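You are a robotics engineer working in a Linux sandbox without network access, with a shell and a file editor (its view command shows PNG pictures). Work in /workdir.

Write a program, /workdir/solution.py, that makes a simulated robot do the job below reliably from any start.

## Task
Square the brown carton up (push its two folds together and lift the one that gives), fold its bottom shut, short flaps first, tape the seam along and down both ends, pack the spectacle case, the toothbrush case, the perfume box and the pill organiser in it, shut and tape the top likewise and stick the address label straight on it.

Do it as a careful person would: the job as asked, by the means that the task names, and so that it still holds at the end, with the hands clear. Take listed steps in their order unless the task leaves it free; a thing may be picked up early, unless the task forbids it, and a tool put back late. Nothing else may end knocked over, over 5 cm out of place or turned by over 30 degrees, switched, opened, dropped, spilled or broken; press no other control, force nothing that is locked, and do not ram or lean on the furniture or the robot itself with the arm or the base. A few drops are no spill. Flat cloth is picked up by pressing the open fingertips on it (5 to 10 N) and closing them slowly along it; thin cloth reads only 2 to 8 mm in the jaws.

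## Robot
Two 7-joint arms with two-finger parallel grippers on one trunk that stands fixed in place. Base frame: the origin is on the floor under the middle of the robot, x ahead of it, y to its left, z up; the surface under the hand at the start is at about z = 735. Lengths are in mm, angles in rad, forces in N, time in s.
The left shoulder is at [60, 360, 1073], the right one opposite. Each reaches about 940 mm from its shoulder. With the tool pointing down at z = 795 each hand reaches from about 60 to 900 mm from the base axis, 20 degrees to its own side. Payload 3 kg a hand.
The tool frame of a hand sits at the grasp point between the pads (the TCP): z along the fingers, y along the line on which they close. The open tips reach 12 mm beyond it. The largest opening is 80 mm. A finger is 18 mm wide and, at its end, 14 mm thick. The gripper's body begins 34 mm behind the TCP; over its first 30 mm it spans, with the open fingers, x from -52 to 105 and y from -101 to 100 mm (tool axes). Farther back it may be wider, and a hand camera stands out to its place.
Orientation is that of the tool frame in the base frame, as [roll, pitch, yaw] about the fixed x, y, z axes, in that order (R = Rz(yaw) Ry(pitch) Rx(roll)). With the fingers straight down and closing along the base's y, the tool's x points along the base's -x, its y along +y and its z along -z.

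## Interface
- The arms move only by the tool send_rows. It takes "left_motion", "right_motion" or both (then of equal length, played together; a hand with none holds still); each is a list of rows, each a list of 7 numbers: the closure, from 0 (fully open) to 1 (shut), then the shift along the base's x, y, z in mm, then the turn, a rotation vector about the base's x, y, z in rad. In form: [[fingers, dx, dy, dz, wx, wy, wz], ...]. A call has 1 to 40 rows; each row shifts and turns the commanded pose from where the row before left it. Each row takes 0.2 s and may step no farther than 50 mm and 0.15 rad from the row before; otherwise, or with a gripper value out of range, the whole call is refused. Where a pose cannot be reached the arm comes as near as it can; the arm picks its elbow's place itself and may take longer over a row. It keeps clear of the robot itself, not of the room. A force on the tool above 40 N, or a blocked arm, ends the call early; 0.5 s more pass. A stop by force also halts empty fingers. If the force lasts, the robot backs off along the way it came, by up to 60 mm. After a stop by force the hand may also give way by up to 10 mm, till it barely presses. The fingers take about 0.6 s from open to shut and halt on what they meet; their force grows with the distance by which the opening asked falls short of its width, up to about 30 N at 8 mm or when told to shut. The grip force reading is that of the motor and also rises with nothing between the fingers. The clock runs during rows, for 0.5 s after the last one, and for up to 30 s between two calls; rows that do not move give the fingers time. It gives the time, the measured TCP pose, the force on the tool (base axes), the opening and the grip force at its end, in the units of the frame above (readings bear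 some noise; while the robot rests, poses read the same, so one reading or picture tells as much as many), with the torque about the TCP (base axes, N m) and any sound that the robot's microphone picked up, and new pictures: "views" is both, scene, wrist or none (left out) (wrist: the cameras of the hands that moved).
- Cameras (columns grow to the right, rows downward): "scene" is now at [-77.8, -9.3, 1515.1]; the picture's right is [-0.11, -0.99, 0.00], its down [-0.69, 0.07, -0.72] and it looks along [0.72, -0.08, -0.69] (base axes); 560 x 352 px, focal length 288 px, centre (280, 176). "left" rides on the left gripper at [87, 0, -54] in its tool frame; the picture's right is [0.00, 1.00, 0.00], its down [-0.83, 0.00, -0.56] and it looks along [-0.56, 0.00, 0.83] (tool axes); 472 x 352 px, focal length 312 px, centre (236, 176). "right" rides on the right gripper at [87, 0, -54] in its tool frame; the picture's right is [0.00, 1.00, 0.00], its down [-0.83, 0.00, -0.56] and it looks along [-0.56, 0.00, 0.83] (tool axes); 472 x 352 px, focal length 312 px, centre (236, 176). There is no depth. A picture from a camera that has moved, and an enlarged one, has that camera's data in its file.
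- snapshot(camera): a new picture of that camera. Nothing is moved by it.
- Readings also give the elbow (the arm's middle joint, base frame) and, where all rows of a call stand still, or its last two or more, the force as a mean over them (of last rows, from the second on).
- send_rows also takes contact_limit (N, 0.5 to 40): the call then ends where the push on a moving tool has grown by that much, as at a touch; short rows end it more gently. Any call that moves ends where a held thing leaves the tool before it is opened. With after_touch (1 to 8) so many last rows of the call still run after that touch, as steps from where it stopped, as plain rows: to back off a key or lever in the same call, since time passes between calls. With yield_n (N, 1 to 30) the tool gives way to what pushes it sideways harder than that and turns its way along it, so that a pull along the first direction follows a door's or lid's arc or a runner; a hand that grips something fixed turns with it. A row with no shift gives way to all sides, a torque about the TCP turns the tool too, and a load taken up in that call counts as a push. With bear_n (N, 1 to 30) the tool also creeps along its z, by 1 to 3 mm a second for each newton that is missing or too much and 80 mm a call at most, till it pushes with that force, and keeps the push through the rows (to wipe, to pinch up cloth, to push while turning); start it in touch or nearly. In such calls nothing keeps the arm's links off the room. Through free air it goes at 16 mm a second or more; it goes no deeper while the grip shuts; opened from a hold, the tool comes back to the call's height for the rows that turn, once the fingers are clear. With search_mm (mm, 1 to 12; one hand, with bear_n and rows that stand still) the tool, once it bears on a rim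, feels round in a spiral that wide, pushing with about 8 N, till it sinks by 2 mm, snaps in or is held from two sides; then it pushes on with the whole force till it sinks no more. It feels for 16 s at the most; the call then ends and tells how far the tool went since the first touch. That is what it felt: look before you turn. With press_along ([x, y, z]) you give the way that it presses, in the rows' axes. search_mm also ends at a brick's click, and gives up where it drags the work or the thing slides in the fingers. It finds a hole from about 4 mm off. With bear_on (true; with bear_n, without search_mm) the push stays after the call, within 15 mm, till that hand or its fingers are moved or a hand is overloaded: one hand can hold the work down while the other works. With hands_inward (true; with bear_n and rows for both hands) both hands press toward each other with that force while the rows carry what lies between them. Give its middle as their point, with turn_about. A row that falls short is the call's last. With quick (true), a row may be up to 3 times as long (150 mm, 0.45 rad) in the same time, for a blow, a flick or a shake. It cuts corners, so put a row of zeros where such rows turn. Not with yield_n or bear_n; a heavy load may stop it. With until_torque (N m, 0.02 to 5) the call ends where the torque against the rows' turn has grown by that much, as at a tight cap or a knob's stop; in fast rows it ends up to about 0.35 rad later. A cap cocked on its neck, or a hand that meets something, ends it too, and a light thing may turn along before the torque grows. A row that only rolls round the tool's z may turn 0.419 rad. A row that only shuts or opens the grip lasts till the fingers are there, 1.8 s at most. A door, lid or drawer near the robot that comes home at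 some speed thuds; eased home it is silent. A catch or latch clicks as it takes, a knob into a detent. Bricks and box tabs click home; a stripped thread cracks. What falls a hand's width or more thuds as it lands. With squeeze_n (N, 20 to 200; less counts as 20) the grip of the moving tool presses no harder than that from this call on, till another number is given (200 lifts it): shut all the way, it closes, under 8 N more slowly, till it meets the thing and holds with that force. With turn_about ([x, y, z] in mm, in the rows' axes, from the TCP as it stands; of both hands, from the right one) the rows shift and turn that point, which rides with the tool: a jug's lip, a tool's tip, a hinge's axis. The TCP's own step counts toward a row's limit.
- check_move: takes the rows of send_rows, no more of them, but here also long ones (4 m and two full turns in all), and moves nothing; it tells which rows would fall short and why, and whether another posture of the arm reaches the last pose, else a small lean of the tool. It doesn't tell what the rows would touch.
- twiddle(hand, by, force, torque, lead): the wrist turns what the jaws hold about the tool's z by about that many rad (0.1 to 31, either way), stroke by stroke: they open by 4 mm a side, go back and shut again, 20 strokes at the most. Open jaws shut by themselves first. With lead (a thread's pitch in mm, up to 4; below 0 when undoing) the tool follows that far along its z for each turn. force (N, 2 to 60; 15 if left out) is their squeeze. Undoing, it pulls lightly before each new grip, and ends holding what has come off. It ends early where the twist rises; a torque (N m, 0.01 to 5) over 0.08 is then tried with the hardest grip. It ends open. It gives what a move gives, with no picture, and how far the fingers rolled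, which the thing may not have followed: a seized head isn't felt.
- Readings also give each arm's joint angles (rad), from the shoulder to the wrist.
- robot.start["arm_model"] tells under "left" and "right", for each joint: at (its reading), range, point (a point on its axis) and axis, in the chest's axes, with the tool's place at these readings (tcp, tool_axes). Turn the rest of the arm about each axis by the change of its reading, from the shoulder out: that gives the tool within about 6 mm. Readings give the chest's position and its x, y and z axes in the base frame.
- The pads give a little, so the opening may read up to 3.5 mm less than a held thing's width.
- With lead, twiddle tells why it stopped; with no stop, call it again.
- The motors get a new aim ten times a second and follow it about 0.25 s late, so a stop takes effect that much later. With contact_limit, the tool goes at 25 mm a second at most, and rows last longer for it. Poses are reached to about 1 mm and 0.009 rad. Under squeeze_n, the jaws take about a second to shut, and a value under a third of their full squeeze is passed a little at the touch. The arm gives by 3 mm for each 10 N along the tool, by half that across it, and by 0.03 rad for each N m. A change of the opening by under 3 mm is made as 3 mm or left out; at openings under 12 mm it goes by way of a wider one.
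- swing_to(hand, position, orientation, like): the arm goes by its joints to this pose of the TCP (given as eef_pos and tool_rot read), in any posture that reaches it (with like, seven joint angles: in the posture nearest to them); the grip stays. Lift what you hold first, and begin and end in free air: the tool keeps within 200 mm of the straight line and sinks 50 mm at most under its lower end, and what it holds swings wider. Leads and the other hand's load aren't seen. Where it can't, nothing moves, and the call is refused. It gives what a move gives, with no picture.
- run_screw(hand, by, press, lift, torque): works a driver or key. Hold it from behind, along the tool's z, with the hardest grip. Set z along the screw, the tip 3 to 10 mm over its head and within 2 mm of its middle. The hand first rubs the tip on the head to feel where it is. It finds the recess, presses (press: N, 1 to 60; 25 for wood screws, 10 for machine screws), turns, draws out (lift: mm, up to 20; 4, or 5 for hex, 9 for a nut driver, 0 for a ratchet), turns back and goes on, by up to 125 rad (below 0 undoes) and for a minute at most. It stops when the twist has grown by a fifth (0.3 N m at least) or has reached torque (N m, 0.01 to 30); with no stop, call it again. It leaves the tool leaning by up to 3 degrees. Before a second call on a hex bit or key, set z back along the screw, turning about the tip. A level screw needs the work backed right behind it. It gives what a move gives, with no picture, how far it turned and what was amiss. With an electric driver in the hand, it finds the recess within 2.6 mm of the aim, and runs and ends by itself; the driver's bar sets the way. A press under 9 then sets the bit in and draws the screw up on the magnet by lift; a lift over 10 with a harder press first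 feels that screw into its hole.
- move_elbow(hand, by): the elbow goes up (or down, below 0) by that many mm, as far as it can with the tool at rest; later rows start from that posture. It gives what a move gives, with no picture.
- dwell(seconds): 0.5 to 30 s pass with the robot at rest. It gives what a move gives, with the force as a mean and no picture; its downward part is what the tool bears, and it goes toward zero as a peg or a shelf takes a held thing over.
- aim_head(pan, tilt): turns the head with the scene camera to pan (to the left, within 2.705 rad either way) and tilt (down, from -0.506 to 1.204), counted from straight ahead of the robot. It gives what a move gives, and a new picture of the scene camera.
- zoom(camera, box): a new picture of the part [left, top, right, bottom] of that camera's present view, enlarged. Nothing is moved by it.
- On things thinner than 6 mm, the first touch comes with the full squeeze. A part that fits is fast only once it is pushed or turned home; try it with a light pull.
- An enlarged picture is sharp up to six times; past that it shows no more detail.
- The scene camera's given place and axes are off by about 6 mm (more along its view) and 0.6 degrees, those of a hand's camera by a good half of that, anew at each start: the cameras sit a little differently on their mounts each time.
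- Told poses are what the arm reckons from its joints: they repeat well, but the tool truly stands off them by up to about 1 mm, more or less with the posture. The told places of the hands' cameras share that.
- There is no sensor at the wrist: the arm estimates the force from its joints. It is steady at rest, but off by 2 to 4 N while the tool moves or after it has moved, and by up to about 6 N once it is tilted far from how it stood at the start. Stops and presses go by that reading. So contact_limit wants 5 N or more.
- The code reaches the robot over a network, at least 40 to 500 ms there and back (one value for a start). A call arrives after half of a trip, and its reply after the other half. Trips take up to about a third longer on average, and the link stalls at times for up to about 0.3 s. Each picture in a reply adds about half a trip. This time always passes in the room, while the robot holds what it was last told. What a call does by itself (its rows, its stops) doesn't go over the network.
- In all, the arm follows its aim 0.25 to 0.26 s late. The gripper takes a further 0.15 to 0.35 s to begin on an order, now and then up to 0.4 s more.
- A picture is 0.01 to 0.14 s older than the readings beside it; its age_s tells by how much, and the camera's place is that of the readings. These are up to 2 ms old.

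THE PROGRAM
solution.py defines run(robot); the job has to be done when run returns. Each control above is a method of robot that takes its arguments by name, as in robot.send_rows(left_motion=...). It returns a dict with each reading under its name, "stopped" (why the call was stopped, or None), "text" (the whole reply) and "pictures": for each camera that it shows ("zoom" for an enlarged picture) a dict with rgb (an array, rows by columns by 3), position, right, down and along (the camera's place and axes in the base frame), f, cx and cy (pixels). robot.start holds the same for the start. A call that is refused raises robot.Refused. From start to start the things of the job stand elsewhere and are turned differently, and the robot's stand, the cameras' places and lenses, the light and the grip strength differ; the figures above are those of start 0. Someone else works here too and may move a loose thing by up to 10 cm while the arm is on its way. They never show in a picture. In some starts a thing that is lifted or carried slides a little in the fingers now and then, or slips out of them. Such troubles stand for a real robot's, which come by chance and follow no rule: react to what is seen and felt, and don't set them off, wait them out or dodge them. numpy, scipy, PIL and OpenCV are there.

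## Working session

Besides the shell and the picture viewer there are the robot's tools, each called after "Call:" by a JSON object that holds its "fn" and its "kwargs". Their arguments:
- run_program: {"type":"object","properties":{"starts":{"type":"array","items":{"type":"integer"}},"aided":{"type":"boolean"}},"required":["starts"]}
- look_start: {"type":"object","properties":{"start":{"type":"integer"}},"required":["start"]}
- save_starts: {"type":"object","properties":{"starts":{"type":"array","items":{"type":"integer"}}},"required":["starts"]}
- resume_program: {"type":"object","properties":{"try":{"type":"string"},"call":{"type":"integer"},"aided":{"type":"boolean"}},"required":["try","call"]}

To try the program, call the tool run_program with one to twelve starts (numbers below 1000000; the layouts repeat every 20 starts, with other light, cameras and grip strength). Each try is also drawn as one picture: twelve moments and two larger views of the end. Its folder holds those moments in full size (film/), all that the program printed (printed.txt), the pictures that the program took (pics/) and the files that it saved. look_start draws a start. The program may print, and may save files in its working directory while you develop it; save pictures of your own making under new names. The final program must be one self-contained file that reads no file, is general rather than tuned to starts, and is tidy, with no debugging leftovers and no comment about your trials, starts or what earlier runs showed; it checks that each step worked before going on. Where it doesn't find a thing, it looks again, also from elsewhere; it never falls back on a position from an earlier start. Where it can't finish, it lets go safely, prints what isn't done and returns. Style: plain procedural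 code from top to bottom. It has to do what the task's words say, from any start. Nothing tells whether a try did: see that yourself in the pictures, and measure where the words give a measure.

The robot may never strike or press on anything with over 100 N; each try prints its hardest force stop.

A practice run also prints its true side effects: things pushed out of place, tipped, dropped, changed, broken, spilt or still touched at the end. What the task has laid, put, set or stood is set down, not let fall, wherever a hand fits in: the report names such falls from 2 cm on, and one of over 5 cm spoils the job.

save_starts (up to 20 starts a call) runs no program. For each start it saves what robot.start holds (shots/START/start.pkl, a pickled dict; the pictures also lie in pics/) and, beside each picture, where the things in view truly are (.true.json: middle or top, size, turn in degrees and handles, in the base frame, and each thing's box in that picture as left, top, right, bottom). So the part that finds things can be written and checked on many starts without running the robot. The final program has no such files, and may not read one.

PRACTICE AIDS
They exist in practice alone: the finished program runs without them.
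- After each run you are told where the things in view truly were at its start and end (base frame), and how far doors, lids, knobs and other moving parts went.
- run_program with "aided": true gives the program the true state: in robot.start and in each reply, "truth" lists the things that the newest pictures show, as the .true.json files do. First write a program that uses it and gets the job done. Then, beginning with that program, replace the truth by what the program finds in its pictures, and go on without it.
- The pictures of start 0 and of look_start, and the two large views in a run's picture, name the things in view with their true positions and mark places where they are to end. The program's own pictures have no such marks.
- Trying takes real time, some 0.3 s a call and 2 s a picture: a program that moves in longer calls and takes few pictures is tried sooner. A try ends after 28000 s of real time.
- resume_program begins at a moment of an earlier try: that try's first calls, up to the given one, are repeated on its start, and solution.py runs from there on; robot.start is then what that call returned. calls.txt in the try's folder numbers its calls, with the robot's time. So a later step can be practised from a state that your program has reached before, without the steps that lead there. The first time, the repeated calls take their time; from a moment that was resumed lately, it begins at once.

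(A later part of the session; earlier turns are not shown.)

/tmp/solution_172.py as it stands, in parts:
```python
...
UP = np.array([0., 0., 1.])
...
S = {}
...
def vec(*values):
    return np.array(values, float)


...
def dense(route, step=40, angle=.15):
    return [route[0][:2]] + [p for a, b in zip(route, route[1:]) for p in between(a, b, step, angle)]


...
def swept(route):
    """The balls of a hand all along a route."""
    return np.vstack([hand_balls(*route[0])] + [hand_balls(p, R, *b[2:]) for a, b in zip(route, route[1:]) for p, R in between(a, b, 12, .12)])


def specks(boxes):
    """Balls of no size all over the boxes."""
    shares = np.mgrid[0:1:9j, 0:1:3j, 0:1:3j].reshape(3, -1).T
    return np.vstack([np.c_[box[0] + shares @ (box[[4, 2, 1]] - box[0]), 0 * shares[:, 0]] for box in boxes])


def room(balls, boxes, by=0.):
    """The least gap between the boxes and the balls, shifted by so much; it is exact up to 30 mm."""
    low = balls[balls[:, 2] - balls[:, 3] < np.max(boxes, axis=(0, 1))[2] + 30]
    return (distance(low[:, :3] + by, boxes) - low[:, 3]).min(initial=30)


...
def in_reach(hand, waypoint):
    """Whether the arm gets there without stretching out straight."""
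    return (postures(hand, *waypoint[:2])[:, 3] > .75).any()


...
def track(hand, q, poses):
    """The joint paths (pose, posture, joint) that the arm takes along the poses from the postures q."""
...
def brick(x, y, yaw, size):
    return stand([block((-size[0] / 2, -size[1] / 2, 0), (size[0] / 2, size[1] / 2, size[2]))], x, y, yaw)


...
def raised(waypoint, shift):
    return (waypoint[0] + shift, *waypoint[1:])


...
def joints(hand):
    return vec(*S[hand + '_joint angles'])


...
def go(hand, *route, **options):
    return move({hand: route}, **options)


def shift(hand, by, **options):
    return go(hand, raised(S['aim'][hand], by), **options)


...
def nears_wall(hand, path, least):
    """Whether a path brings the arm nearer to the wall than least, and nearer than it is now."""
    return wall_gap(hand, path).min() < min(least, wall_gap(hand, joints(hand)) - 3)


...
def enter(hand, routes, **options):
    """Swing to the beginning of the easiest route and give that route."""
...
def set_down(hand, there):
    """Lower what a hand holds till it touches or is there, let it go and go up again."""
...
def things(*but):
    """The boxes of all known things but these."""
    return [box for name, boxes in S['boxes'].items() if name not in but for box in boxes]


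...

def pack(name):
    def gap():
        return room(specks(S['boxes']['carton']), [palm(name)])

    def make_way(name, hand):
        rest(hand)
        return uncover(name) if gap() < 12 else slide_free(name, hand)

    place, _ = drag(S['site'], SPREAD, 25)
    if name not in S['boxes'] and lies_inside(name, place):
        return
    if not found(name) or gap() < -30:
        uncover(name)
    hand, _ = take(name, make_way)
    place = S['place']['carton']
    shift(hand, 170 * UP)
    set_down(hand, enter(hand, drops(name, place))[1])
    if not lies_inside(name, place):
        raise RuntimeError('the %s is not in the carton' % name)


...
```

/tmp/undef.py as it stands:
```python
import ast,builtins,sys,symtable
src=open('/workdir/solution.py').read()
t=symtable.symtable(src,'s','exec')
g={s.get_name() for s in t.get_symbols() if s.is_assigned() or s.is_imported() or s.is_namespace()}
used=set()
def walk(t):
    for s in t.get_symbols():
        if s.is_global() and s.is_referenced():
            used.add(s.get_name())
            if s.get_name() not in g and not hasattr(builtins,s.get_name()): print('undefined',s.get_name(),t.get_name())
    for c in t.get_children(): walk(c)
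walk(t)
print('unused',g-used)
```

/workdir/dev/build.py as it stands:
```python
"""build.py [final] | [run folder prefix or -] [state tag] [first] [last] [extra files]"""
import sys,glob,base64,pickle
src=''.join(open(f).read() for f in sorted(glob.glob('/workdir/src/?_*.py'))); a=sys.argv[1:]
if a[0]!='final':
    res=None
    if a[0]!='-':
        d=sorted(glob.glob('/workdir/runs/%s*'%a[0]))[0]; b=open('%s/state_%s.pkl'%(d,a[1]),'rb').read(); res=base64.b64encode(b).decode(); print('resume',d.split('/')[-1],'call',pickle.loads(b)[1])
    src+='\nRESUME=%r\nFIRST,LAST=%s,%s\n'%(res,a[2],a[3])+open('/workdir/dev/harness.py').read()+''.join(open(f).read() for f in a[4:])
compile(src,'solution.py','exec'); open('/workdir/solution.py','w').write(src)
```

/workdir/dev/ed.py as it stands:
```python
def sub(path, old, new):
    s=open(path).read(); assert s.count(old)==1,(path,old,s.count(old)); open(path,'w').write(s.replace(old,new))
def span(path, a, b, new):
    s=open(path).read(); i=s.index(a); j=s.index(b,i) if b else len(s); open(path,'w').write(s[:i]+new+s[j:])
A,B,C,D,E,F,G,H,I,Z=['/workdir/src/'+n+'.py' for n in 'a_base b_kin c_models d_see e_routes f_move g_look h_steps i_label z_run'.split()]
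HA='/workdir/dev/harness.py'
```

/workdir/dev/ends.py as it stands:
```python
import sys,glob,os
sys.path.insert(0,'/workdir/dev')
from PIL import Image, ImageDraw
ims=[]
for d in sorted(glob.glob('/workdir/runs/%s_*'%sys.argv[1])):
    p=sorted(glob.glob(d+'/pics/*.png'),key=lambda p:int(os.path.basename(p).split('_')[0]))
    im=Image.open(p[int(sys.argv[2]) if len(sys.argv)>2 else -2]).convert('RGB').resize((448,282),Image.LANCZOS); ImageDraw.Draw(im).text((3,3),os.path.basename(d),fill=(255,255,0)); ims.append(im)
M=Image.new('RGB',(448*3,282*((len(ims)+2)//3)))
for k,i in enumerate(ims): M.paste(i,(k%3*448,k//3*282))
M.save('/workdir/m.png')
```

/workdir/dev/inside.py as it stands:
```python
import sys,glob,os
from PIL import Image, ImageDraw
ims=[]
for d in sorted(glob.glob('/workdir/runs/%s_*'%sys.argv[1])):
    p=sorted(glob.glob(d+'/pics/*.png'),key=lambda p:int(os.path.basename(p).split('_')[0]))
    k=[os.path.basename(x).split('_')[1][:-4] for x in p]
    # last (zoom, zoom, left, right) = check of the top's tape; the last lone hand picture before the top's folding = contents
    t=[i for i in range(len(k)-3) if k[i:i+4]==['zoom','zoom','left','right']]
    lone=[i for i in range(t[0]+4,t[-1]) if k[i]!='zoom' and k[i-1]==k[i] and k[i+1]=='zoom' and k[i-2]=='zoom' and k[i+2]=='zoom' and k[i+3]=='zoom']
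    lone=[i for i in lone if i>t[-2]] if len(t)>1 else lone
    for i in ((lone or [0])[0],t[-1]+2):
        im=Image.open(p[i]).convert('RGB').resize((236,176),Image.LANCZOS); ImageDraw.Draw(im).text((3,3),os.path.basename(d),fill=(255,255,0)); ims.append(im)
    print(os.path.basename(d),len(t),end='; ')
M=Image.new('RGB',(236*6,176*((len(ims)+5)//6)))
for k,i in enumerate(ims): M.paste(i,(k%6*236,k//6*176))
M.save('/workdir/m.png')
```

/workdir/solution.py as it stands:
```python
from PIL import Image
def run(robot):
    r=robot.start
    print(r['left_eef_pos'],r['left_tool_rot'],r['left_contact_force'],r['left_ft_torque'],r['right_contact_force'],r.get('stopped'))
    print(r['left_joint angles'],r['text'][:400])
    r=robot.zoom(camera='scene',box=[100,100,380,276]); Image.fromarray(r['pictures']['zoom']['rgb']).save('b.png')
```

```bash
cd /workdir && python3 - <<'E'
exec(open('/workdir/dev/ed.py').read())
sub(H,'''def pack(name):
    def gap():''','''def lift_inward(name, hand):
    """Lift a held item above the flaps, and away from the table's edge as far as there is room."""
    start, body = S['aim'][hand], specks(brick(*S['place'][name], S['size'][name]))
    for inward in np.linspace(np.clip(S['table'][0] + 130 - start[0][0], 0, 80), 0, 4):
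        route = [start] + [raised(start, vec(inward, 0, height)) for height in (30, 170)]
        needed = np.vstack([swept(route)] + [body + vec(inward, 0, height, 8) for height in (70, 110, 150)])
        path = track(hand, joints(hand), dense(route))
        if room(needed, things()) > 5 and in_reach(hand, raised(route[-1], vec(20, 0, 0))) and not nears_wall(hand, path, 10):
            break
    go(hand, *route[1:])


def pack(name):
    def gap():''')
sub(H,'''    shift(hand, 170 * UP)
    set_down(hand, enter(hand, drops''','''    lift_inward(name, hand)
    set_down(hand, enter(hand, drops''')
E
python3 dev/build.py final && python3 /tmp/undef.py; diff solution.py /tmp/solution_172.py
```

```text
unused {'pack', 'run'}
1869,1880d1868
< def lift_inward(name, hand):
<     """Lift a held item above the flaps, and away from the table's edge as far as there is room."""
<     start, body = S['aim'][hand], specks(brick(*S['place'][name], S['size'][name]))
<     for inward in np.linspace(np.clip(S['table'][0] + 130 - start[0][0], 0, 80), 0, 4):
<         route = [start] + [raised(start, vec(inward, 0, height)) for height in (30, 170)]
<         needed = np.vstack([swept(route)] + [body + vec(inward, 0, height, 8) for height in (70, 110, 150)])
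<         path = track(hand, joints(hand), dense(route))
<         if room(needed, things()) > 5 and in_reach(hand, raised(route[-1], vec(20, 0, 0))) and not nears_wall(hand, path, 10):
<             break
<     go(hand, *route[1:])
< 
< 
1896c1884
<     lift_inward(name, hand)
---
>     shift(hand, 170 * UP)
```

Call:
{"fn": "run_program", "kwargs": {"starts": [172,173,174,175,176,177,178,179,180,181,182,183]}}

```text
start 172: the program ran to its end; ended at 1162 s after 547 calls; force stops 0; side effects: none; picture: runs/176_start172/film.png
truly, at the start (base frame, mm): brown carton middle [739.0, 56.0, 737.0], turned -95.0 degrees; spectacle case middle [617.0, 334.0, 752.0], turned 74.0 degrees; brown carton inside top [695.0, 61.0, 823.0], turned -95.0 degrees; toothbrush case middle [646.0, -363.0, 748.0], turned -89.0 degrees; perfume box middle [715.0, 367.0, 753.0], turned 70.0 degrees; pill organiser middle [583.0, -393.0, 746.0], turned -78.0 degrees; address label middle [808.0, 271.0, 810.0], turned -99.0 degrees; brown carton back bottom flap middle [629.0, -104.0, 747.0], turned to 0.0 degrees (shut 90.0, open 0.0); brown carton back wall middle [723.0, -113.0, 747.0], turned to 178.0 degrees (shut 90.0, open 0.0); brown carton left bottom flap middle [653.0, 100.0, 744.0], turned to 0.0 degrees (shut 90.0, open 0.0); brown carton front bottom flap middle [646.0, 65.0, 737.0], turned to 0.0 degrees (shut 90.0, open 0.0); label feeder middle [834.0, 267.0, 772.0], turned -99.0 degrees; brown carton left wall middle [742.0, 91.0, 744.0], turned to 2.0 degrees (shut 90.0, open 0.0); brown carton back top flap middle [816.0, -122.0, 747.0], turned to 0.0 degrees (shut 90.0, open 0.0)
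truly, at the end (base frame, mm): brown carton middle [738.0, -5.0, 787.0], turned -53.0 degrees; address label middle [633.0, -84.0, 840.0], turned -143.0 degrees
truly, parts that move: brown carton back bottom flap turns from 90 (shut) to 0 (open) degrees: 0 at the start, -1 to 90.3 on the way, 90 at the end; brown carton back wall turns from 90 (shut) to 0 (open) degrees: 178 at the start, 77.7 to 178 on the way, 90.2 at the end; brown carton left bottom flap turns from 90 (shut) to 0 (open) degrees: 0 at the start, 0 to 97.2 on the way, 89.7 at the end; brown carton front bottom flap turns from 90 (shut) to 0 (open) degrees: 0 at the start, -1.5 to 90.3 on the way, 90 at the end; brown carton left wall turns from 90 (shut) to 0 (open) degrees: 2 at the start, 2 to 102.3 on the way, 89.8 at the end; brown carton back top flap turns from 90 (shut) to 0 (open) degrees: 0 at the start, -71.3 to 90.3 on the way, 90.2 at the end; brown carton left top flap turns from 90 (shut) to 0 (open) degrees: 0 at the start, -0.1 to 94.3 on the way, 89.9 at the end; brown carton front top flap turns from 90 (shut) to 0 (open) degrees: 0 at the start, -68.8 to 90.3 on the way, 90.2 at the end
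The carton is packed, taped and labelled.

start 173: the program ran to its end; ended at 1282 s after 580 calls; force stops 0; side effects: none; picture: runs/176_start173/film.png
truly, at the start (base frame, mm): spectacle case middle [622.0, 113.0, 752.0], turned -88.0 degrees; brown carton inside top [692.0, -147.0, 823.0], turned -90.0 degrees; toothbrush case middle [694.0, -624.0, 748.0], turned -83.0 degrees; perfume box middle [723.0, 136.0, 753.0], turned 121.0 degrees; pill organiser middle [632.0, -601.0, 746.0], turned 93.0 degrees; address label middle [837.0, 113.0, 810.0], turned -90.0 degrees; brown carton back bottom flap middle [643.0, -317.0, 747.0], turned to 0.0 degrees (shut 90.0, open 0.0); brown carton back wall middle [737.0, -317.0, 747.0], turned to 178.0 degrees (shut 90.0, open 0.0); brown carton front bottom flap middle [643.0, -147.0, 737.0], turned to 0.0 degrees (shut 90.0, open 0.0); brown carton left bottom flap middle [647.0, -112.0, 744.0], turned to 0.0 degrees (shut 90.0, open 0.0); brown carton back top flap middle [831.0, -317.0, 747.0], turned to 0.0 degrees (shut 90.0, open 0.0); brown carton left wall middle [737.0, -112.0, 744.0], turned to 2.0 degrees (shut 90.0, open 0.0)
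truly, at the end (base frame, mm): brown carton middle [752.0, -48.0, 787.0], turned -56.0 degrees; address label middle [642.0, -117.0, 840.0], turned -146.0 degrees
truly, parts that move: brown carton back bottom flap turns from 90 (shut) to 0 (open) degrees: 0 at the start, -1.8 to 90.3 on the way, 90 at the end; brown carton back wall turns from 90 (shut) to 0 (open) degrees: 178 at the start, 50.9 to 178 on the way, 90.2 at the end; brown carton front bottom flap turns from 90 (shut) to 0 (open) degrees: 0 at the start, -1.5 to 90.3 on the way, 90 at the end; brown carton left bottom flap turns from 90 (shut) to 0 (open) degrees: 0 at the start, 0 to 98.6 on the way, 89.7 at the end; brown carton back top flap turns from 90 (shut) to 0 (open) degrees: 0 at the start, -71.8 to 90.3 on the way, 90.2 at the end; brown carton left wall turns from 90 (shut) to 0 (open) degrees: 2 at the start, 2 to 129.1 on the way, 89.8 at the end; brown carton left top flap turns from 90 (shut) to 0 (open) degrees: 0 at the start, -0.2 to 94.5 on the way, 89.9 at the end; brown carton front top flap turns from 90 (shut) to 0 (open) degrees: 0 at the start, -68.4 to 90.3 on the way, 90.2 at the end
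Trying again, because the fingers missed the perfume box
The carton is packed, taped and labelled.

start 174: the program ran to its end; ended at 968 s after 499 calls; force stops 0; side effects: none; picture: runs/176_start174/film.png
truly, at the start (base frame, mm): brown carton middle [713.0, -28.0, 737.0], turned -93.0 degrees; spectacle case middle [615.0, 276.0, 752.0], turned 95.0 degrees; brown carton inside top [668.0, -26.0, 823.0], turned -93.0 degrees; toothbrush case middle [673.0, -465.0, 748.0], turned -82.0 degrees; perfume box middle [703.0, 228.0, 753.0], turned -72.0 degrees; pill organiser middle [591.0, -396.0, 746.0], turned 77.0 degrees; address label middle [814.0, 200.0, 810.0], turned -93.0 degrees; brown carton back bottom flap middle [611.0, -193.0, 747.0], turned to 0.0 degrees (shut 90.0, open 0.0); brown carton left bottom flap middle [625.0, 12.0, 744.0], turned to 0.0 degrees (shut 90.0, open 0.0); brown carton front bottom flap middle [619.0, -23.0, 737.0], turned to 0.0 degrees (shut 90.0, open 0.0); brown carton back wall middle [705.0, -197.0, 747.0], turned to 178.0 degrees (shut 90.0, open 0.0); brown carton left wall middle [714.0, 7.0, 744.0], turned to 2.0 degrees (shut 90.0, open 0.0); label feeder middle [840.0, 199.0, 772.0], turned -93.0 degrees
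truly, at the end (base frame, mm): brown carton middle [731.0, -51.0, 787.0], turned -55.0 degrees; address label middle [620.0, -123.0, 840.0], turned -145.0 degrees
truly, parts that move: brown carton back bottom flap turns from 90 (shut) to 0 (open) degrees: 0 at the start, -1.3 to 90.3 on the way, 90 at the end; brown carton left bottom flap turns from 90 (shut) to 0 (open) degrees: 0 at the start, 0 to 96.3 on the way, 89.7 at the end; brown carton front bottom flap turns from 90 (shut) to 0 (open) degrees: 0 at the start, -1.4 to 90.3 on the way, 90 at the end; brown carton back wall turns from 90 (shut) to 0 (open) degrees: 178 at the start, 50.8 to 178 on the way, 90 at the end; brown carton left wall turns from 90 (shut) to 0 (open) degrees: 2 at the start, 2 to 129.2 on the way, 90 at the end; brown carton left top flap turns from 90 (shut) to 0 (open) degrees: 0 at the start, 0 to 95.4 on the way, 89.9 at the end; brown carton front top flap turns from 90 (shut) to 0 (open) degrees: 0 at the start, -69.6 to 90.3 on the way, 90.2 at the end; brown carton back top flap turns from 90 (shut) to 0 (open) degrees: 0 at the start, -71.3 to 90.3 on the way, 90.2 at the end
The carton is packed, taped and labelled.

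start 175: the program ran to its end; ended at 1051 s after 559 calls; force stops 0; side effects: none; picture: runs/176_start175/film.png
truly, at the start (base frame, mm): brown carton middle [744.0, -39.0, 737.0], turned -85.0 degrees; spectacle case middle [770.0, 271.0, 752.0], turned 172.0 degrees; brown carton inside top [699.0, -43.0, 823.0], turned -85.0 degrees; toothbrush case middle [809.0, -458.0, 748.0], turned -89.0 degrees; perfume box middle [840.0, 164.0, 753.0], turned 66.0 degrees; pill organiser middle [714.0, -547.0, 746.0], turned -65.0 degrees; address label middle [947.0, 223.0, 810.0], turned -72.0 degrees; brown carton back bottom flap middle [665.0, -216.0, 747.0], turned to 0.0 degrees (shut 90.0, open 0.0); brown carton back wall middle [759.0, -208.0, 747.0], turned to 178.0 degrees (shut 90.0, open 0.0); brown carton back top flap middle [852.0, -200.0, 747.0], turned to 0.0 degrees (shut 90.0, open 0.0); brown carton front bottom flap middle [650.0, -47.0, 737.0], turned to 0.0 degrees (shut 90.0, open 0.0); brown carton left bottom flap middle [651.0, -12.0, 744.0], turned to 0.0 degrees (shut 90.0, open 0.0); brown carton left wall middle [741.0, -4.0, 744.0], turned to 2.0 degrees (shut 90.0, open 0.0); brown carton left top flap middle [830.0, 4.0, 744.0], turned to 0.0 degrees (shut 90.0, open 0.0); brown carton front top flap middle [837.0, -31.0, 737.0], turned to 0.0 degrees (shut 90.0, open 0.0); label feeder middle [972.0, 231.0, 772.0], turned -72.0 degrees
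truly, at the end (base frame, mm): brown carton middle [783.0, -25.0, 787.0], turned -53.0 degrees; address label middle [677.0, -104.0, 840.0], turned -143.0 degrees
truly, parts that move: brown carton back bottom flap turns from 90 (shut) to 0 (open) degrees: 0 at the start, -0.6 to 90.3 on the way, 90 at the end; brown carton back wall turns from 90 (shut) to 0 (open) degrees: 178 at the start, 50.8 to 178 on the way, 90.3 at the end; brown carton back top flap turns from 90 (shut) to 0 (open) degrees: 0 at the start, -70.5 to 90.3 on the way, 90.2 at the end; brown carton front bottom flap turns from 90 (shut) to 0 (open) degrees: 0 at the start, -1.4 to 90.3 on the way, 90 at the end; brown carton left bottom flap turns from 90 (shut) to 0 (open) degrees: 0 at the start, 0 to 98.9 on the way, 89.7 at the end; brown carton left wall turns from 90 (shut) to 0 (open) degrees: 2 at the start, 2 to 129.2 on the way, 89.7 at the end; brown carton left top flap turns from 90 (shut) to 0 (open) degrees: 0 at the start, 0 to 95.2 on the way, 89.9 at the end; brown carton front top flap turns from 90 (shut) to 0 (open) degrees: 0 at the start, -68.6 to 90.3 on the way, 90.2 at the end
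The carton is packed, taped and labelled.

start 176: the program ran to its end; ended at 957 s after 498 calls; force stops 0; side effects: none; picture: runs/176_start176/film.png
truly, at the start (base frame, mm): brown carton middle [737.0, 53.0, 737.0], turned -90.0 degrees; spectacle case middle [622.0, 313.0, 752.0], turned -88.0 degrees; brown carton inside top [692.0, 53.0, 823.0], turned -90.0 degrees; toothbrush case middle [692.0, -372.0, 748.0], turned -92.0 degrees; perfume box middle [729.0, 304.0, 753.0], turned 129.0 degrees; pill organiser middle [603.0, -428.0, 746.0], turned 126.0 degrees; address label middle [837.0, 313.0, 810.0], turned -90.0 degrees; brown carton back bottom flap middle [643.0, -117.0, 747.0], turned to 0.0 degrees (shut 90.0, open 0.0); brown carton left bottom flap middle [647.0, 88.0, 744.0], turned to 0.0 degrees (shut 90.0, open 0.0); label feeder middle [863.0, 313.0, 772.0], turned -90.0 degrees; brown carton front bottom flap middle [643.0, 53.0, 737.0], turned to 0.0 degrees (shut 90.0, open 0.0); brown carton left wall middle [737.0, 88.0, 744.0], turned to 2.0 degrees (shut 90.0, open 0.0); brown carton back wall middle [737.0, -117.0, 747.0], turned to 178.0 degrees (shut 90.0, open 0.0); brown carton left top flap middle [827.0, 88.0, 744.0], turned to 0.0 degrees (shut 90.0, open 0.0)
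truly, at the end (base frame, mm): brown carton middle [755.0, 30.0, 787.0], turned -50.0 degrees; address label middle [652.0, -52.0, 840.0], turned -140.0 degrees
truly, parts that move: brown carton back bottom flap turns from 90 (shut) to 0 (open) degrees: 0 at the start, -0.1 to 90.3 on the way, 90 at the end; brown carton left bottom flap turns from 90 (shut) to 0 (open) degrees: 0 at the start, 0 to 97.8 on the way, 89.7 at the end; brown carton front bottom flap turns from 90 (shut) to 0 (open) degrees: 0 at the start, -1.4 to 90.3 on the way, 90 at the end; brown carton left wall turns from 90 (shut) to 0 (open) degrees: 2 at the start, 2 to 129 on the way, 89.9 at the end; brown carton back wall turns from 90 (shut) to 0 (open) degrees: 178 at the start, 51 to 178 on the way, 90.1 at the end; brown carton left top flap turns from 90 (shut) to 0 (open) degrees: 0 at the start, -0.1 to 96 on the way, 89.9 at the end; brown carton front top flap turns from 90 (shut) to 0 (open) degrees: 0 at the start, -70.4 to 90.3 on the way, 90.2 at the end; brown carton back top flap turns from 90 (shut) to 0 (open) degrees: 0 at the start, -70.4 to 90.3 on the way, 90.2 at the end
The carton is packed, taped and labelled.

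start 177: the program ran to its end; ended at 1036 s after 519 calls; force stops 0; side effects: none; picture: runs/176_start177/film.png
truly, at the start (base frame, mm): brown carton middle [671.0, 37.0, 737.0], turned -75.0 degrees; spectacle case middle [600.0, 315.0, 752.0], turned -87.0 degrees; brown carton inside top [628.0, 25.0, 823.0], turned -75.0 degrees; toothbrush case middle [694.0, -362.0, 748.0], turned -98.0 degrees; perfume box middle [745.0, 358.0, 753.0], turned -38.0 degrees; pill organiser middle [601.0, -351.0, 746.0], turned -98.0 degrees; address label middle [886.0, 332.0, 810.0], turned -92.0 degrees; brown carton back bottom flap middle [623.0, -151.0, 747.0], turned to 0.0 degrees (shut 90.0, open 0.0); brown carton right bottom flap middle [636.0, -184.0, 740.0], turned to -0.0 degrees (shut 90.0, open 0.0); brown carton back wall middle [714.0, -128.0, 747.0], turned to 178.0 degrees (shut 90.0, open 0.0); brown carton front bottom flap middle [580.0, 13.0, 737.0], turned to 0.0 degrees (shut 90.0, open 0.0); brown carton left bottom flap middle [575.0, 48.0, 744.0], turned to 0.0 degrees (shut 90.0, open 0.0); brown carton left wall middle [662.0, 71.0, 744.0], turned to 2.0 degrees (shut 90.0, open 0.0); brown carton back top flap middle [805.0, -104.0, 747.0], turned to 0.0 degrees (shut 90.0, open 0.0)
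truly, at the end (base frame, mm): brown carton middle [754.0, 17.0, 787.0], turned -50.0 degrees; address label middle [653.0, -69.0, 840.0], turned -140.0 degrees
truly, parts that move: brown carton back bottom flap turns from 90 (shut) to 0 (open) degrees: 0 at the start, -0.5 to 90.3 on the way, 90 at the end; brown carton right bottom flap turns from 90 (shut) to 0 (open) degrees: -0 at the start, -0 to 92.7 on the way, 89.7 at the end; brown carton back wall turns from 90 (shut) to 0 (open) degrees: 178 at the start, 50.4 to 178 on the way, 90.1 at the end; brown carton front bottom flap turns from 90 (shut) to 0 (open) degrees: 0 at the start, -0.9 to 90.3 on the way, 90 at the end; brown carton left bottom flap turns from 90 (shut) to 0 (open) degrees: 0 at the start, 0 to 97.6 on the way, 89.7 at the end; brown carton left wall turns from 90 (shut) to 0 (open) degrees: 2 at the start, 2 to 129.6 on the way, 89.9 at the end; brown carton back top flap turns from 90 (shut) to 0 (open) degrees: 0 at the start, -69 to 90.3 on the way, 90.2 at the end; brown carton left top flap turns from 90 (shut) to 0 (open) degrees: 0 at the start, -0.2 to 94.3 on the way, 89.9 at the end
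The carton is packed, taped and labelled.

start 178: the program ran to its end; ended at 1003 s after 542 calls; force stops 0; side effects: none; picture: runs/176_start178/film.png
truly, at the start (base frame, mm): brown carton middle [684.0, 21.0, 737.0], turned -76.0 degrees; spectacle case middle [659.0, 221.0, 752.0], turned -175.0 degrees; brown carton inside top [640.0, 10.0, 823.0], turned -76.0 degrees; toothbrush case middle [705.0, -421.0, 748.0], turned 69.0 degrees; perfume box middle [638.0, 381.0, 753.0], turned 96.0 degrees; pill organiser middle [597.0, -389.0, 746.0], turned -77.0 degrees; address label middle [840.0, 323.0, 810.0], turned -104.0 degrees; brown carton back bottom flap middle [635.0, -167.0, 747.0], turned to 0.0 degrees (shut 90.0, open 0.0); brown carton left wall middle [675.0, 55.0, 744.0], turned to 2.0 degrees (shut 90.0, open 0.0); brown carton left bottom flap middle [588.0, 33.0, 744.0], turned to 0.0 degrees (shut 90.0, open 0.0); brown carton back wall middle [726.0, -143.0, 747.0], turned to 178.0 degrees (shut 90.0, open 0.0); brown carton left top flap middle [762.0, 77.0, 744.0], turned to 0.0 degrees (shut 90.0, open 0.0); brown carton front bottom flap middle [593.0, -2.0, 737.0], turned to 0.0 degrees (shut 90.0, open 0.0); label feeder middle [865.0, 317.0, 772.0], turned -104.0 degrees; brown carton front top flap middle [775.0, 44.0, 737.0], turned to 0.0 degrees (shut 90.0, open 0.0); brown carton back top flap middle [817.0, -120.0, 747.0], turned to 0.0 degrees (shut 90.0, open 0.0)
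truly, at the end (base frame, mm): brown carton middle [755.0, 19.0, 787.0], turned -50.0 degrees; address label middle [654.0, -65.0, 840.0], turned -140.0 degrees
truly, parts that move: brown carton back bottom flap turns from 90 (shut) to 0 (open) degrees: 0 at the start, -0.1 to 90.3 on the way, 90 at the end; brown carton left wall turns from 90 (shut) to 0 (open) degrees: 2 at the start, 2 to 103.5 on the way, 89.8 at the end; brown carton left bottom flap turns from 90 (shut) to 0 (open) degrees: 0 at the start, 0 to 97.5 on the way, 89.7 at the end; brown carton back wall turns from 90 (shut) to 0 (open) degrees: 178 at the start, 76.5 to 178 on the way, 90.2 at the end; brown carton left top flap turns from 90 (shut) to 0 (open) degrees: 0 at the start, 0 to 95.7 on the way, 89.9 at the end; brown carton front bottom flap turns from 90 (shut) to 0 (open) degrees: 0 at the start, -1.4 to 90.3 on the way, 90 at the end; brown carton front top flap turns from 90 (shut) to 0 (open) degrees: 0 at the start, -70.1 to 90.3 on the way, 90.2 at the end; brown carton back top flap turns from 90 (shut) to 0 (open) degrees: 0 at the start, -69.7 to 90.3 on the way, 90.2 at the end
The carton is packed, taped and labelled.

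start 179: the program ran to its end; ended at 1224 s after 567 calls; force stops 0; side effects: none; picture: runs/176_start179/film.png
truly, at the start (base frame, mm): brown carton middle [722.0, -76.0, 737.0], turned -96.0 degrees; spectacle case middle [617.0, 146.0, 752.0], turned -92.0 degrees; brown carton inside top [678.0, -71.0, 823.0], turned -96.0 degrees; toothbrush case middle [732.0, -461.0, 748.0], turned -107.0 degrees; perfume box middle [752.0, 290.0, 753.0], turned -64.0 degrees; pill organiser middle [619.0, -421.0, 746.0], turned 76.0 degrees; address label middle [878.0, 208.0, 810.0], turned -106.0 degrees; brown carton back bottom flap middle [612.0, -235.0, 747.0], turned to 0.0 degrees (shut 90.0, open 0.0); brown carton back wall middle [705.0, -245.0, 747.0], turned to 178.0 degrees (shut 90.0, open 0.0); brown carton left bottom flap middle [637.0, -32.0, 744.0], turned to 0.0 degrees (shut 90.0, open 0.0); brown carton back top flap middle [799.0, -254.0, 747.0], turned to 0.0 degrees (shut 90.0, open 0.0); brown carton front bottom flap middle [629.0, -66.0, 737.0], turned to 0.0 degrees (shut 90.0, open 0.0); brown carton left wall middle [726.0, -41.0, 744.0], turned to 2.0 degrees (shut 90.0, open 0.0)
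truly, at the end (base frame, mm): brown carton middle [756.0, -49.0, 787.0], turned -54.0 degrees; address label middle [649.0, -125.0, 840.0], turned -143.0 degrees
truly, parts that move: brown carton back bottom flap turns from 90 (shut) to 0 (open) degrees: 0 at the start, -0.5 to 90.3 on the way, 90 at the end; brown carton back wall turns from 90 (shut) to 0 (open) degrees: 178 at the start, 51 to 178 on the way, 90.2 at the end; brown carton left bottom flap turns from 90 (shut) to 0 (open) degrees: 0 at the start, 0 to 97.1 on the way, 89.7 at the end; brown carton back top flap turns from 90 (shut) to 0 (open) degrees: 0 at the start, -71 to 90.3 on the way, 90.1 at the end; brown carton front bottom flap turns from 90 (shut) to 0 (open) degrees: 0 at the start, -1.4 to 90.3 on the way, 90 at the end; brown carton left wall turns from 90 (shut) to 0 (open) degrees: 2 at the start, 2 to 129 on the way, 89.8 at the end; brown carton left top flap turns from 90 (shut) to 0 (open) degrees: 0 at the start, 0 to 95.4 on the way, 89.9 at the end; brown carton front top flap turns from 90 (shut) to 0 (open) degrees: 0 at the start, -69.2 to 90.3 on the way, 90.1 at the end
Trying again, because a move was stopped: stopped in row 6 (right hand): the held thing left the tool; the commanded pose is now the measured one
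The carton is packed, taped and labelled.

start 180: the program ran to its end; ended at 1214 s after 535 calls; force stops 0; side effects: none; picture: runs/176_start180/film.png
truly, at the start (base frame, mm): spectacle case middle [616.0, 215.0, 752.0], turned -89.0 degrees; brown carton inside top [659.0, -24.0, 823.0], turned -99.0 degrees; toothbrush case middle [669.0, -424.0, 748.0], turned -88.0 degrees; perfume box middle [706.0, 298.0, 753.0], turned -166.0 degrees; pill organiser middle [606.0, -430.0, 746.0], turned 81.0 degrees; address label middle [848.0, 165.0, 810.0], turned -89.0 degrees; brown carton right bottom flap middle [583.0, -220.0, 740.0], turned to -0.0 degrees (shut 90.0, open 0.0); brown carton back bottom flap middle [585.0, -184.0, 747.0], turned to 0.0 degrees (shut 90.0, open 0.0); brown carton back wall middle [678.0, -198.0, 747.0], turned to 178.0 degrees (shut 90.0, open 0.0); brown carton back top flap middle [770.0, -212.0, 747.0], turned to 0.0 degrees (shut 90.0, open 0.0); brown carton left bottom flap middle [619.0, 18.0, 744.0], turned to 0.0 degrees (shut 90.0, open 0.0); brown carton front bottom flap middle [610.0, -16.0, 737.0], turned to 0.0 degrees (shut 90.0, open 0.0); brown carton left wall middle [708.0, 4.0, 744.0], turned to 2.0 degrees (shut 90.0, open 0.0); red tape gun middle [831.0, -518.0, 764.0], turned -80.0 degrees; brown carton front top flap middle [796.0, -44.0, 737.0], turned to 0.0 degrees (shut 90.0, open 0.0); brown carton left top flap middle [797.0, -9.0, 744.0], turned to 0.0 degrees (shut 90.0, open 0.0)
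truly, at the end (base frame, mm): brown carton middle [753.0, -49.0, 787.0], turned -51.0 degrees; address label middle [651.0, -132.0, 840.0], turned -141.0 degrees
truly, parts that move: brown carton right bottom flap turns from 90 (shut) to 0 (open) degrees: -0 at the start, -0 to 93.9 on the way, 89.7 at the end; brown carton back bottom flap turns from 90 (shut) to 0 (open) degrees: 0 at the start, -1 to 90.3 on the way, 90 at the end; brown carton back wall turns from 90 (shut) to 0 (open) degrees: 178 at the start, 76.9 to 178 on the way, 90.2 at the end; brown carton back top flap turns from 90 (shut) to 0 (open) degrees: 0 at the start, -70.6 to 90.3 on the way, 90.2 at the end; brown carton left bottom flap turns from 90 (shut) to 0 (open) degrees: 0 at the start, 0 to 98.7 on the way, 89.7 at the end; brown carton front bottom flap turns from 90 (shut) to 0 (open) degrees: 0 at the start, -1 to 90.3 on the way, 90 at the end; brown carton left wall turns from 90 (shut) to 0 (open) degrees: 2 at the start, 2 to 103.1 on the way, 89.8 at the end; brown carton front top flap turns from 90 (shut) to 0 (open) degrees: 0 at the start, -69.4 to 90.3 on the way, 90.2 at the end
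The carton is packed, taped and labelled.

start 181: the program ran to its end; ended at 1002 s after 511 calls; force stops 0; side effects: none; picture: runs/176_start181/film.png
truly, at the start (base frame, mm): brown carton middle [689.0, 52.0, 737.0], turned -82.0 degrees; spectacle case middle [638.0, 292.0, 752.0], turned -79.0 degrees; brown carton inside top [645.0, 46.0, 823.0], turned -82.0 degrees; toothbrush case middle [706.0, -333.0, 748.0], turned -93.0 degrees; perfume box middle [745.0, 278.0, 753.0], turned 81.0 degrees; pill organiser middle [620.0, -339.0, 746.0], turned 113.0 degrees; address label middle [872.0, 321.0, 810.0], turned -108.0 degrees; brown carton back bottom flap middle [619.0, -129.0, 747.0], turned to 0.0 degrees (shut 90.0, open 0.0); brown carton back wall middle [712.0, -116.0, 747.0], turned to 178.0 degrees (shut 90.0, open 0.0); label feeder middle [897.0, 314.0, 772.0], turned -108.0 degrees; brown carton left bottom flap middle [595.0, 74.0, 744.0], turned to 0.0 degrees (shut 90.0, open 0.0); brown carton left wall middle [684.0, 87.0, 744.0], turned to 2.0 degrees (shut 90.0, open 0.0); brown carton back top flap middle [805.0, -103.0, 747.0], turned to 0.0 degrees (shut 90.0, open 0.0); brown carton left top flap middle [773.0, 99.0, 744.0], turned to 0.0 degrees (shut 90.0, open 0.0); brown carton front bottom flap middle [596.0, 39.0, 737.0], turned to 0.0 degrees (shut 90.0, open 0.0); red tape gun middle [830.0, -394.0, 764.0], turned -89.0 degrees
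truly, at the end (base frame, mm): brown carton middle [753.0, 30.0, 787.0], turned -50.0 degrees; address label middle [656.0, -54.0, 840.0], turned -139.0 degrees
truly, parts that move: brown carton back bottom flap turns from 90 (shut) to 0 (open) degrees: 0 at the start, -0.9 to 90.3 on the way, 90 at the end; brown carton back wall turns from 90 (shut) to 0 (open) degrees: 178 at the start, 50.8 to 178 on the way, 90.7 at the end; brown carton left bottom flap turns from 90 (shut) to 0 (open) degrees: 0 at the start, 0 to 97.8 on the way, 89.7 at the end; brown carton left wall turns from 90 (shut) to 0 (open) degrees: 2 at the start, 2 to 129.2 on the way, 89.3 at the end; brown carton back top flap turns from 90 (shut) to 0 (open) degrees: 0 at the start, -71.7 to 90.3 on the way, 90.2 at the end; brown carton left top flap turns from 90 (shut) to 0 (open) degrees: 0 at the start, -0.1 to 94.4 on the way, 89.9 at the end; brown carton front bottom flap turns from 90 (shut) to 0 (open) degrees: 0 at the start, -0.6 to 90.3 on the way, 90 at the end; brown carton front top flap turns from 90 (shut) to 0 (open) degrees: 0 at the start, -67.4 to 90.3 on the way, 90.2 at the end
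The carton is packed, taped and labelled.

start 182: the program ran to its end; ended at 1053 s after 556 calls; force stops 0; side effects: none; picture: runs/176_start182/film.png
truly, at the start (base frame, mm): brown carton middle [698.0, 14.0, 737.0], turned -77.0 degrees; spectacle case middle [678.0, 262.0, 752.0], turned -82.0 degrees; brown carton inside top [655.0, 3.0, 823.0], turned -77.0 degrees; toothbrush case middle [794.0, -379.0, 748.0], turned -77.0 degrees; perfume box middle [797.0, 283.0, 753.0], turned 127.0 degrees; pill organiser middle [706.0, -405.0, 746.0], turned 109.0 degrees; address label middle [898.0, 250.0, 810.0], turned -89.0 degrees; brown carton back bottom flap middle [646.0, -173.0, 747.0], turned to 0.0 degrees (shut 90.0, open 0.0); brown carton back wall middle [737.0, -152.0, 747.0], turned to 178.0 degrees (shut 90.0, open 0.0); brown carton front bottom flap middle [607.0, -8.0, 737.0], turned to 0.0 degrees (shut 90.0, open 0.0); brown carton left bottom flap middle [603.0, 27.0, 744.0], turned to 0.0 degrees (shut 90.0, open 0.0); brown carton left wall middle [690.0, 48.0, 744.0], turned to 2.0 degrees (shut 90.0, open 0.0); brown carton back top flap middle [829.0, -130.0, 747.0], turned to 0.0 degrees (shut 90.0, open 0.0); brown carton left top flap middle [778.0, 68.0, 744.0], turned to 0.0 degrees (shut 90.0, open 0.0); brown carton front top flap middle [790.0, 35.0, 737.0], turned to 0.0 degrees (shut 90.0, open 0.0)
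truly, at the end (base frame, mm): brown carton middle [757.0, -34.0, 787.0], turned -53.0 degrees; address label middle [650.0, -113.0, 840.0], turned -143.0 degrees
truly, parts that move: brown carton back bottom flap turns from 90 (shut) to 0 (open) degrees: 0 at the start, -1.2 to 90.3 on the way, 90 at the end; brown carton back wall turns from 90 (shut) to 0 (open) degrees: 178 at the start, 76.5 to 178 on the way, 90.3 at the end; brown carton front bottom flap turns from 90 (shut) to 0 (open) degrees: 0 at the start, -0.8 to 90.3 on the way, 90 at the end; brown carton left bottom flap turns from 90 (shut) to 0 (open) degrees: 0 at the start, 0 to 99.1 on the way, 89.7 at the end; brown carton left wall turns from 90 (shut) to 0 (open) degrees: 2 at the start, 2 to 103.5 on the way, 89.7 at the end; brown carton back top flap turns from 90 (shut) to 0 (open) degrees: 0 at the start, -70.6 to 90.3 on the way, 90.2 at the end; brown carton left top flap turns from 90 (shut) to 0 (open) degrees: 0 at the start, 0 to 95.5 on the way, 89.9 at the end; brown carton front top flap turns from 90 (shut) to 0 (open) degrees: 0 at the start, -70.5 to 90.3 on the way, 90.2 at the end
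The carton is packed, taped and labelled.

start 183: the program ran to its end; ended at 1071 s after 521 calls; force stops 0; side effects: none; picture: runs/176_start183/film.png
truly, at the start (base frame, mm): brown carton middle [737.0, 53.0, 737.0], turned -90.0 degrees; spectacle case middle [622.0, 313.0, 752.0], turned -88.0 degrees; brown carton inside top [692.0, 53.0, 823.0], turned -90.0 degrees; toothbrush case middle [692.0, -372.0, 748.0], turned -92.0 degrees; perfume box middle [723.0, 221.0, 753.0], turned -14.0 degrees; pill organiser middle [617.0, -357.0, 746.0], turned -93.0 degrees; address label middle [837.0, 313.0, 810.0], turned -90.0 degrees; brown carton right bottom flap middle [647.0, -152.0, 740.0], turned to -0.0 degrees (shut 90.0, open 0.0); brown carton back bottom flap middle [643.0, -117.0, 747.0], turned to 0.0 degrees (shut 90.0, open 0.0); brown carton left bottom flap middle [647.0, 88.0, 744.0], turned to 0.0 degrees (shut 90.0, open 0.0); brown carton front bottom flap middle [643.0, 53.0, 737.0], turned to 0.0 degrees (shut 90.0, open 0.0); brown carton left wall middle [737.0, 88.0, 744.0], turned to 2.0 degrees (shut 90.0, open 0.0); brown carton back wall middle [737.0, -117.0, 747.0], turned to 178.0 degrees (shut 90.0, open 0.0); label feeder middle [863.0, 313.0, 772.0], turned -90.0 degrees; brown carton left top flap middle [827.0, 88.0, 744.0], turned to 0.0 degrees (shut 90.0, open 0.0)
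truly, at the end (base frame, mm): brown carton middle [754.0, 29.0, 787.0], turned -51.0 degrees; address label middle [650.0, -52.0, 840.0], turned -141.0 degrees
truly, parts that move: brown carton right bottom flap turns from 90 (shut) to 0 (open) degrees: -0 at the start, -0 to 94.7 on the way, 89.7 at the end; brown carton back bottom flap turns from 90 (shut) to 0 (open) degrees: 0 at the start, -0.8 to 90.3 on the way, 90 at the end; brown carton left bottom flap turns from 90 (shut) to 0 (open) degrees: 0 at the start, 0 to 97.7 on the way, 89.7 at the end; brown carton front bottom flap turns from 90 (shut) to 0 (open) degrees: 0 at the start, -1.4 to 90.3 on the way, 90 at the end; brown carton left wall turns from 90 (shut) to 0 (open) degrees: 2 at the start, 2 to 122.7 on the way, 89.8 at the end; brown carton back wall turns from 90 (shut) to 0 (open) degrees: 178 at the start, 57.3 to 178 on the way, 90.2 at the end; brown carton left top flap turns from 90 (shut) to 0 (open) degrees: 0 at the start, -0.3 to 96.3 on the way, 89.9 at the end; brown carton front top flap turns from 90 (shut) to 0 (open) degrees: 0 at the start, -69.7 to 90.3 on the way, 90.1 at the end
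The carton is packed, taped and labelled.
```

```bash
cd /workdir && cp solution.py /tmp/solution_176.py && rm -rf /tmp/src_c20 && cp -r src /tmp/src_c20 && python3 dev/inside.py 176 && cp m.png /tmp/inside176.png && python3 dev/ends.py 176 && cp m.png /tmp/ends176.png
```

```text
176_start172 3; 176_start173 2; 176_start174 3; 176_start175 2; 176_start176 3; 176_start177 2; 176_start178 3; 176_start179 2; 176_start180 3; 176_start181 2; 176_start182 2; 176_start183 2; 
```

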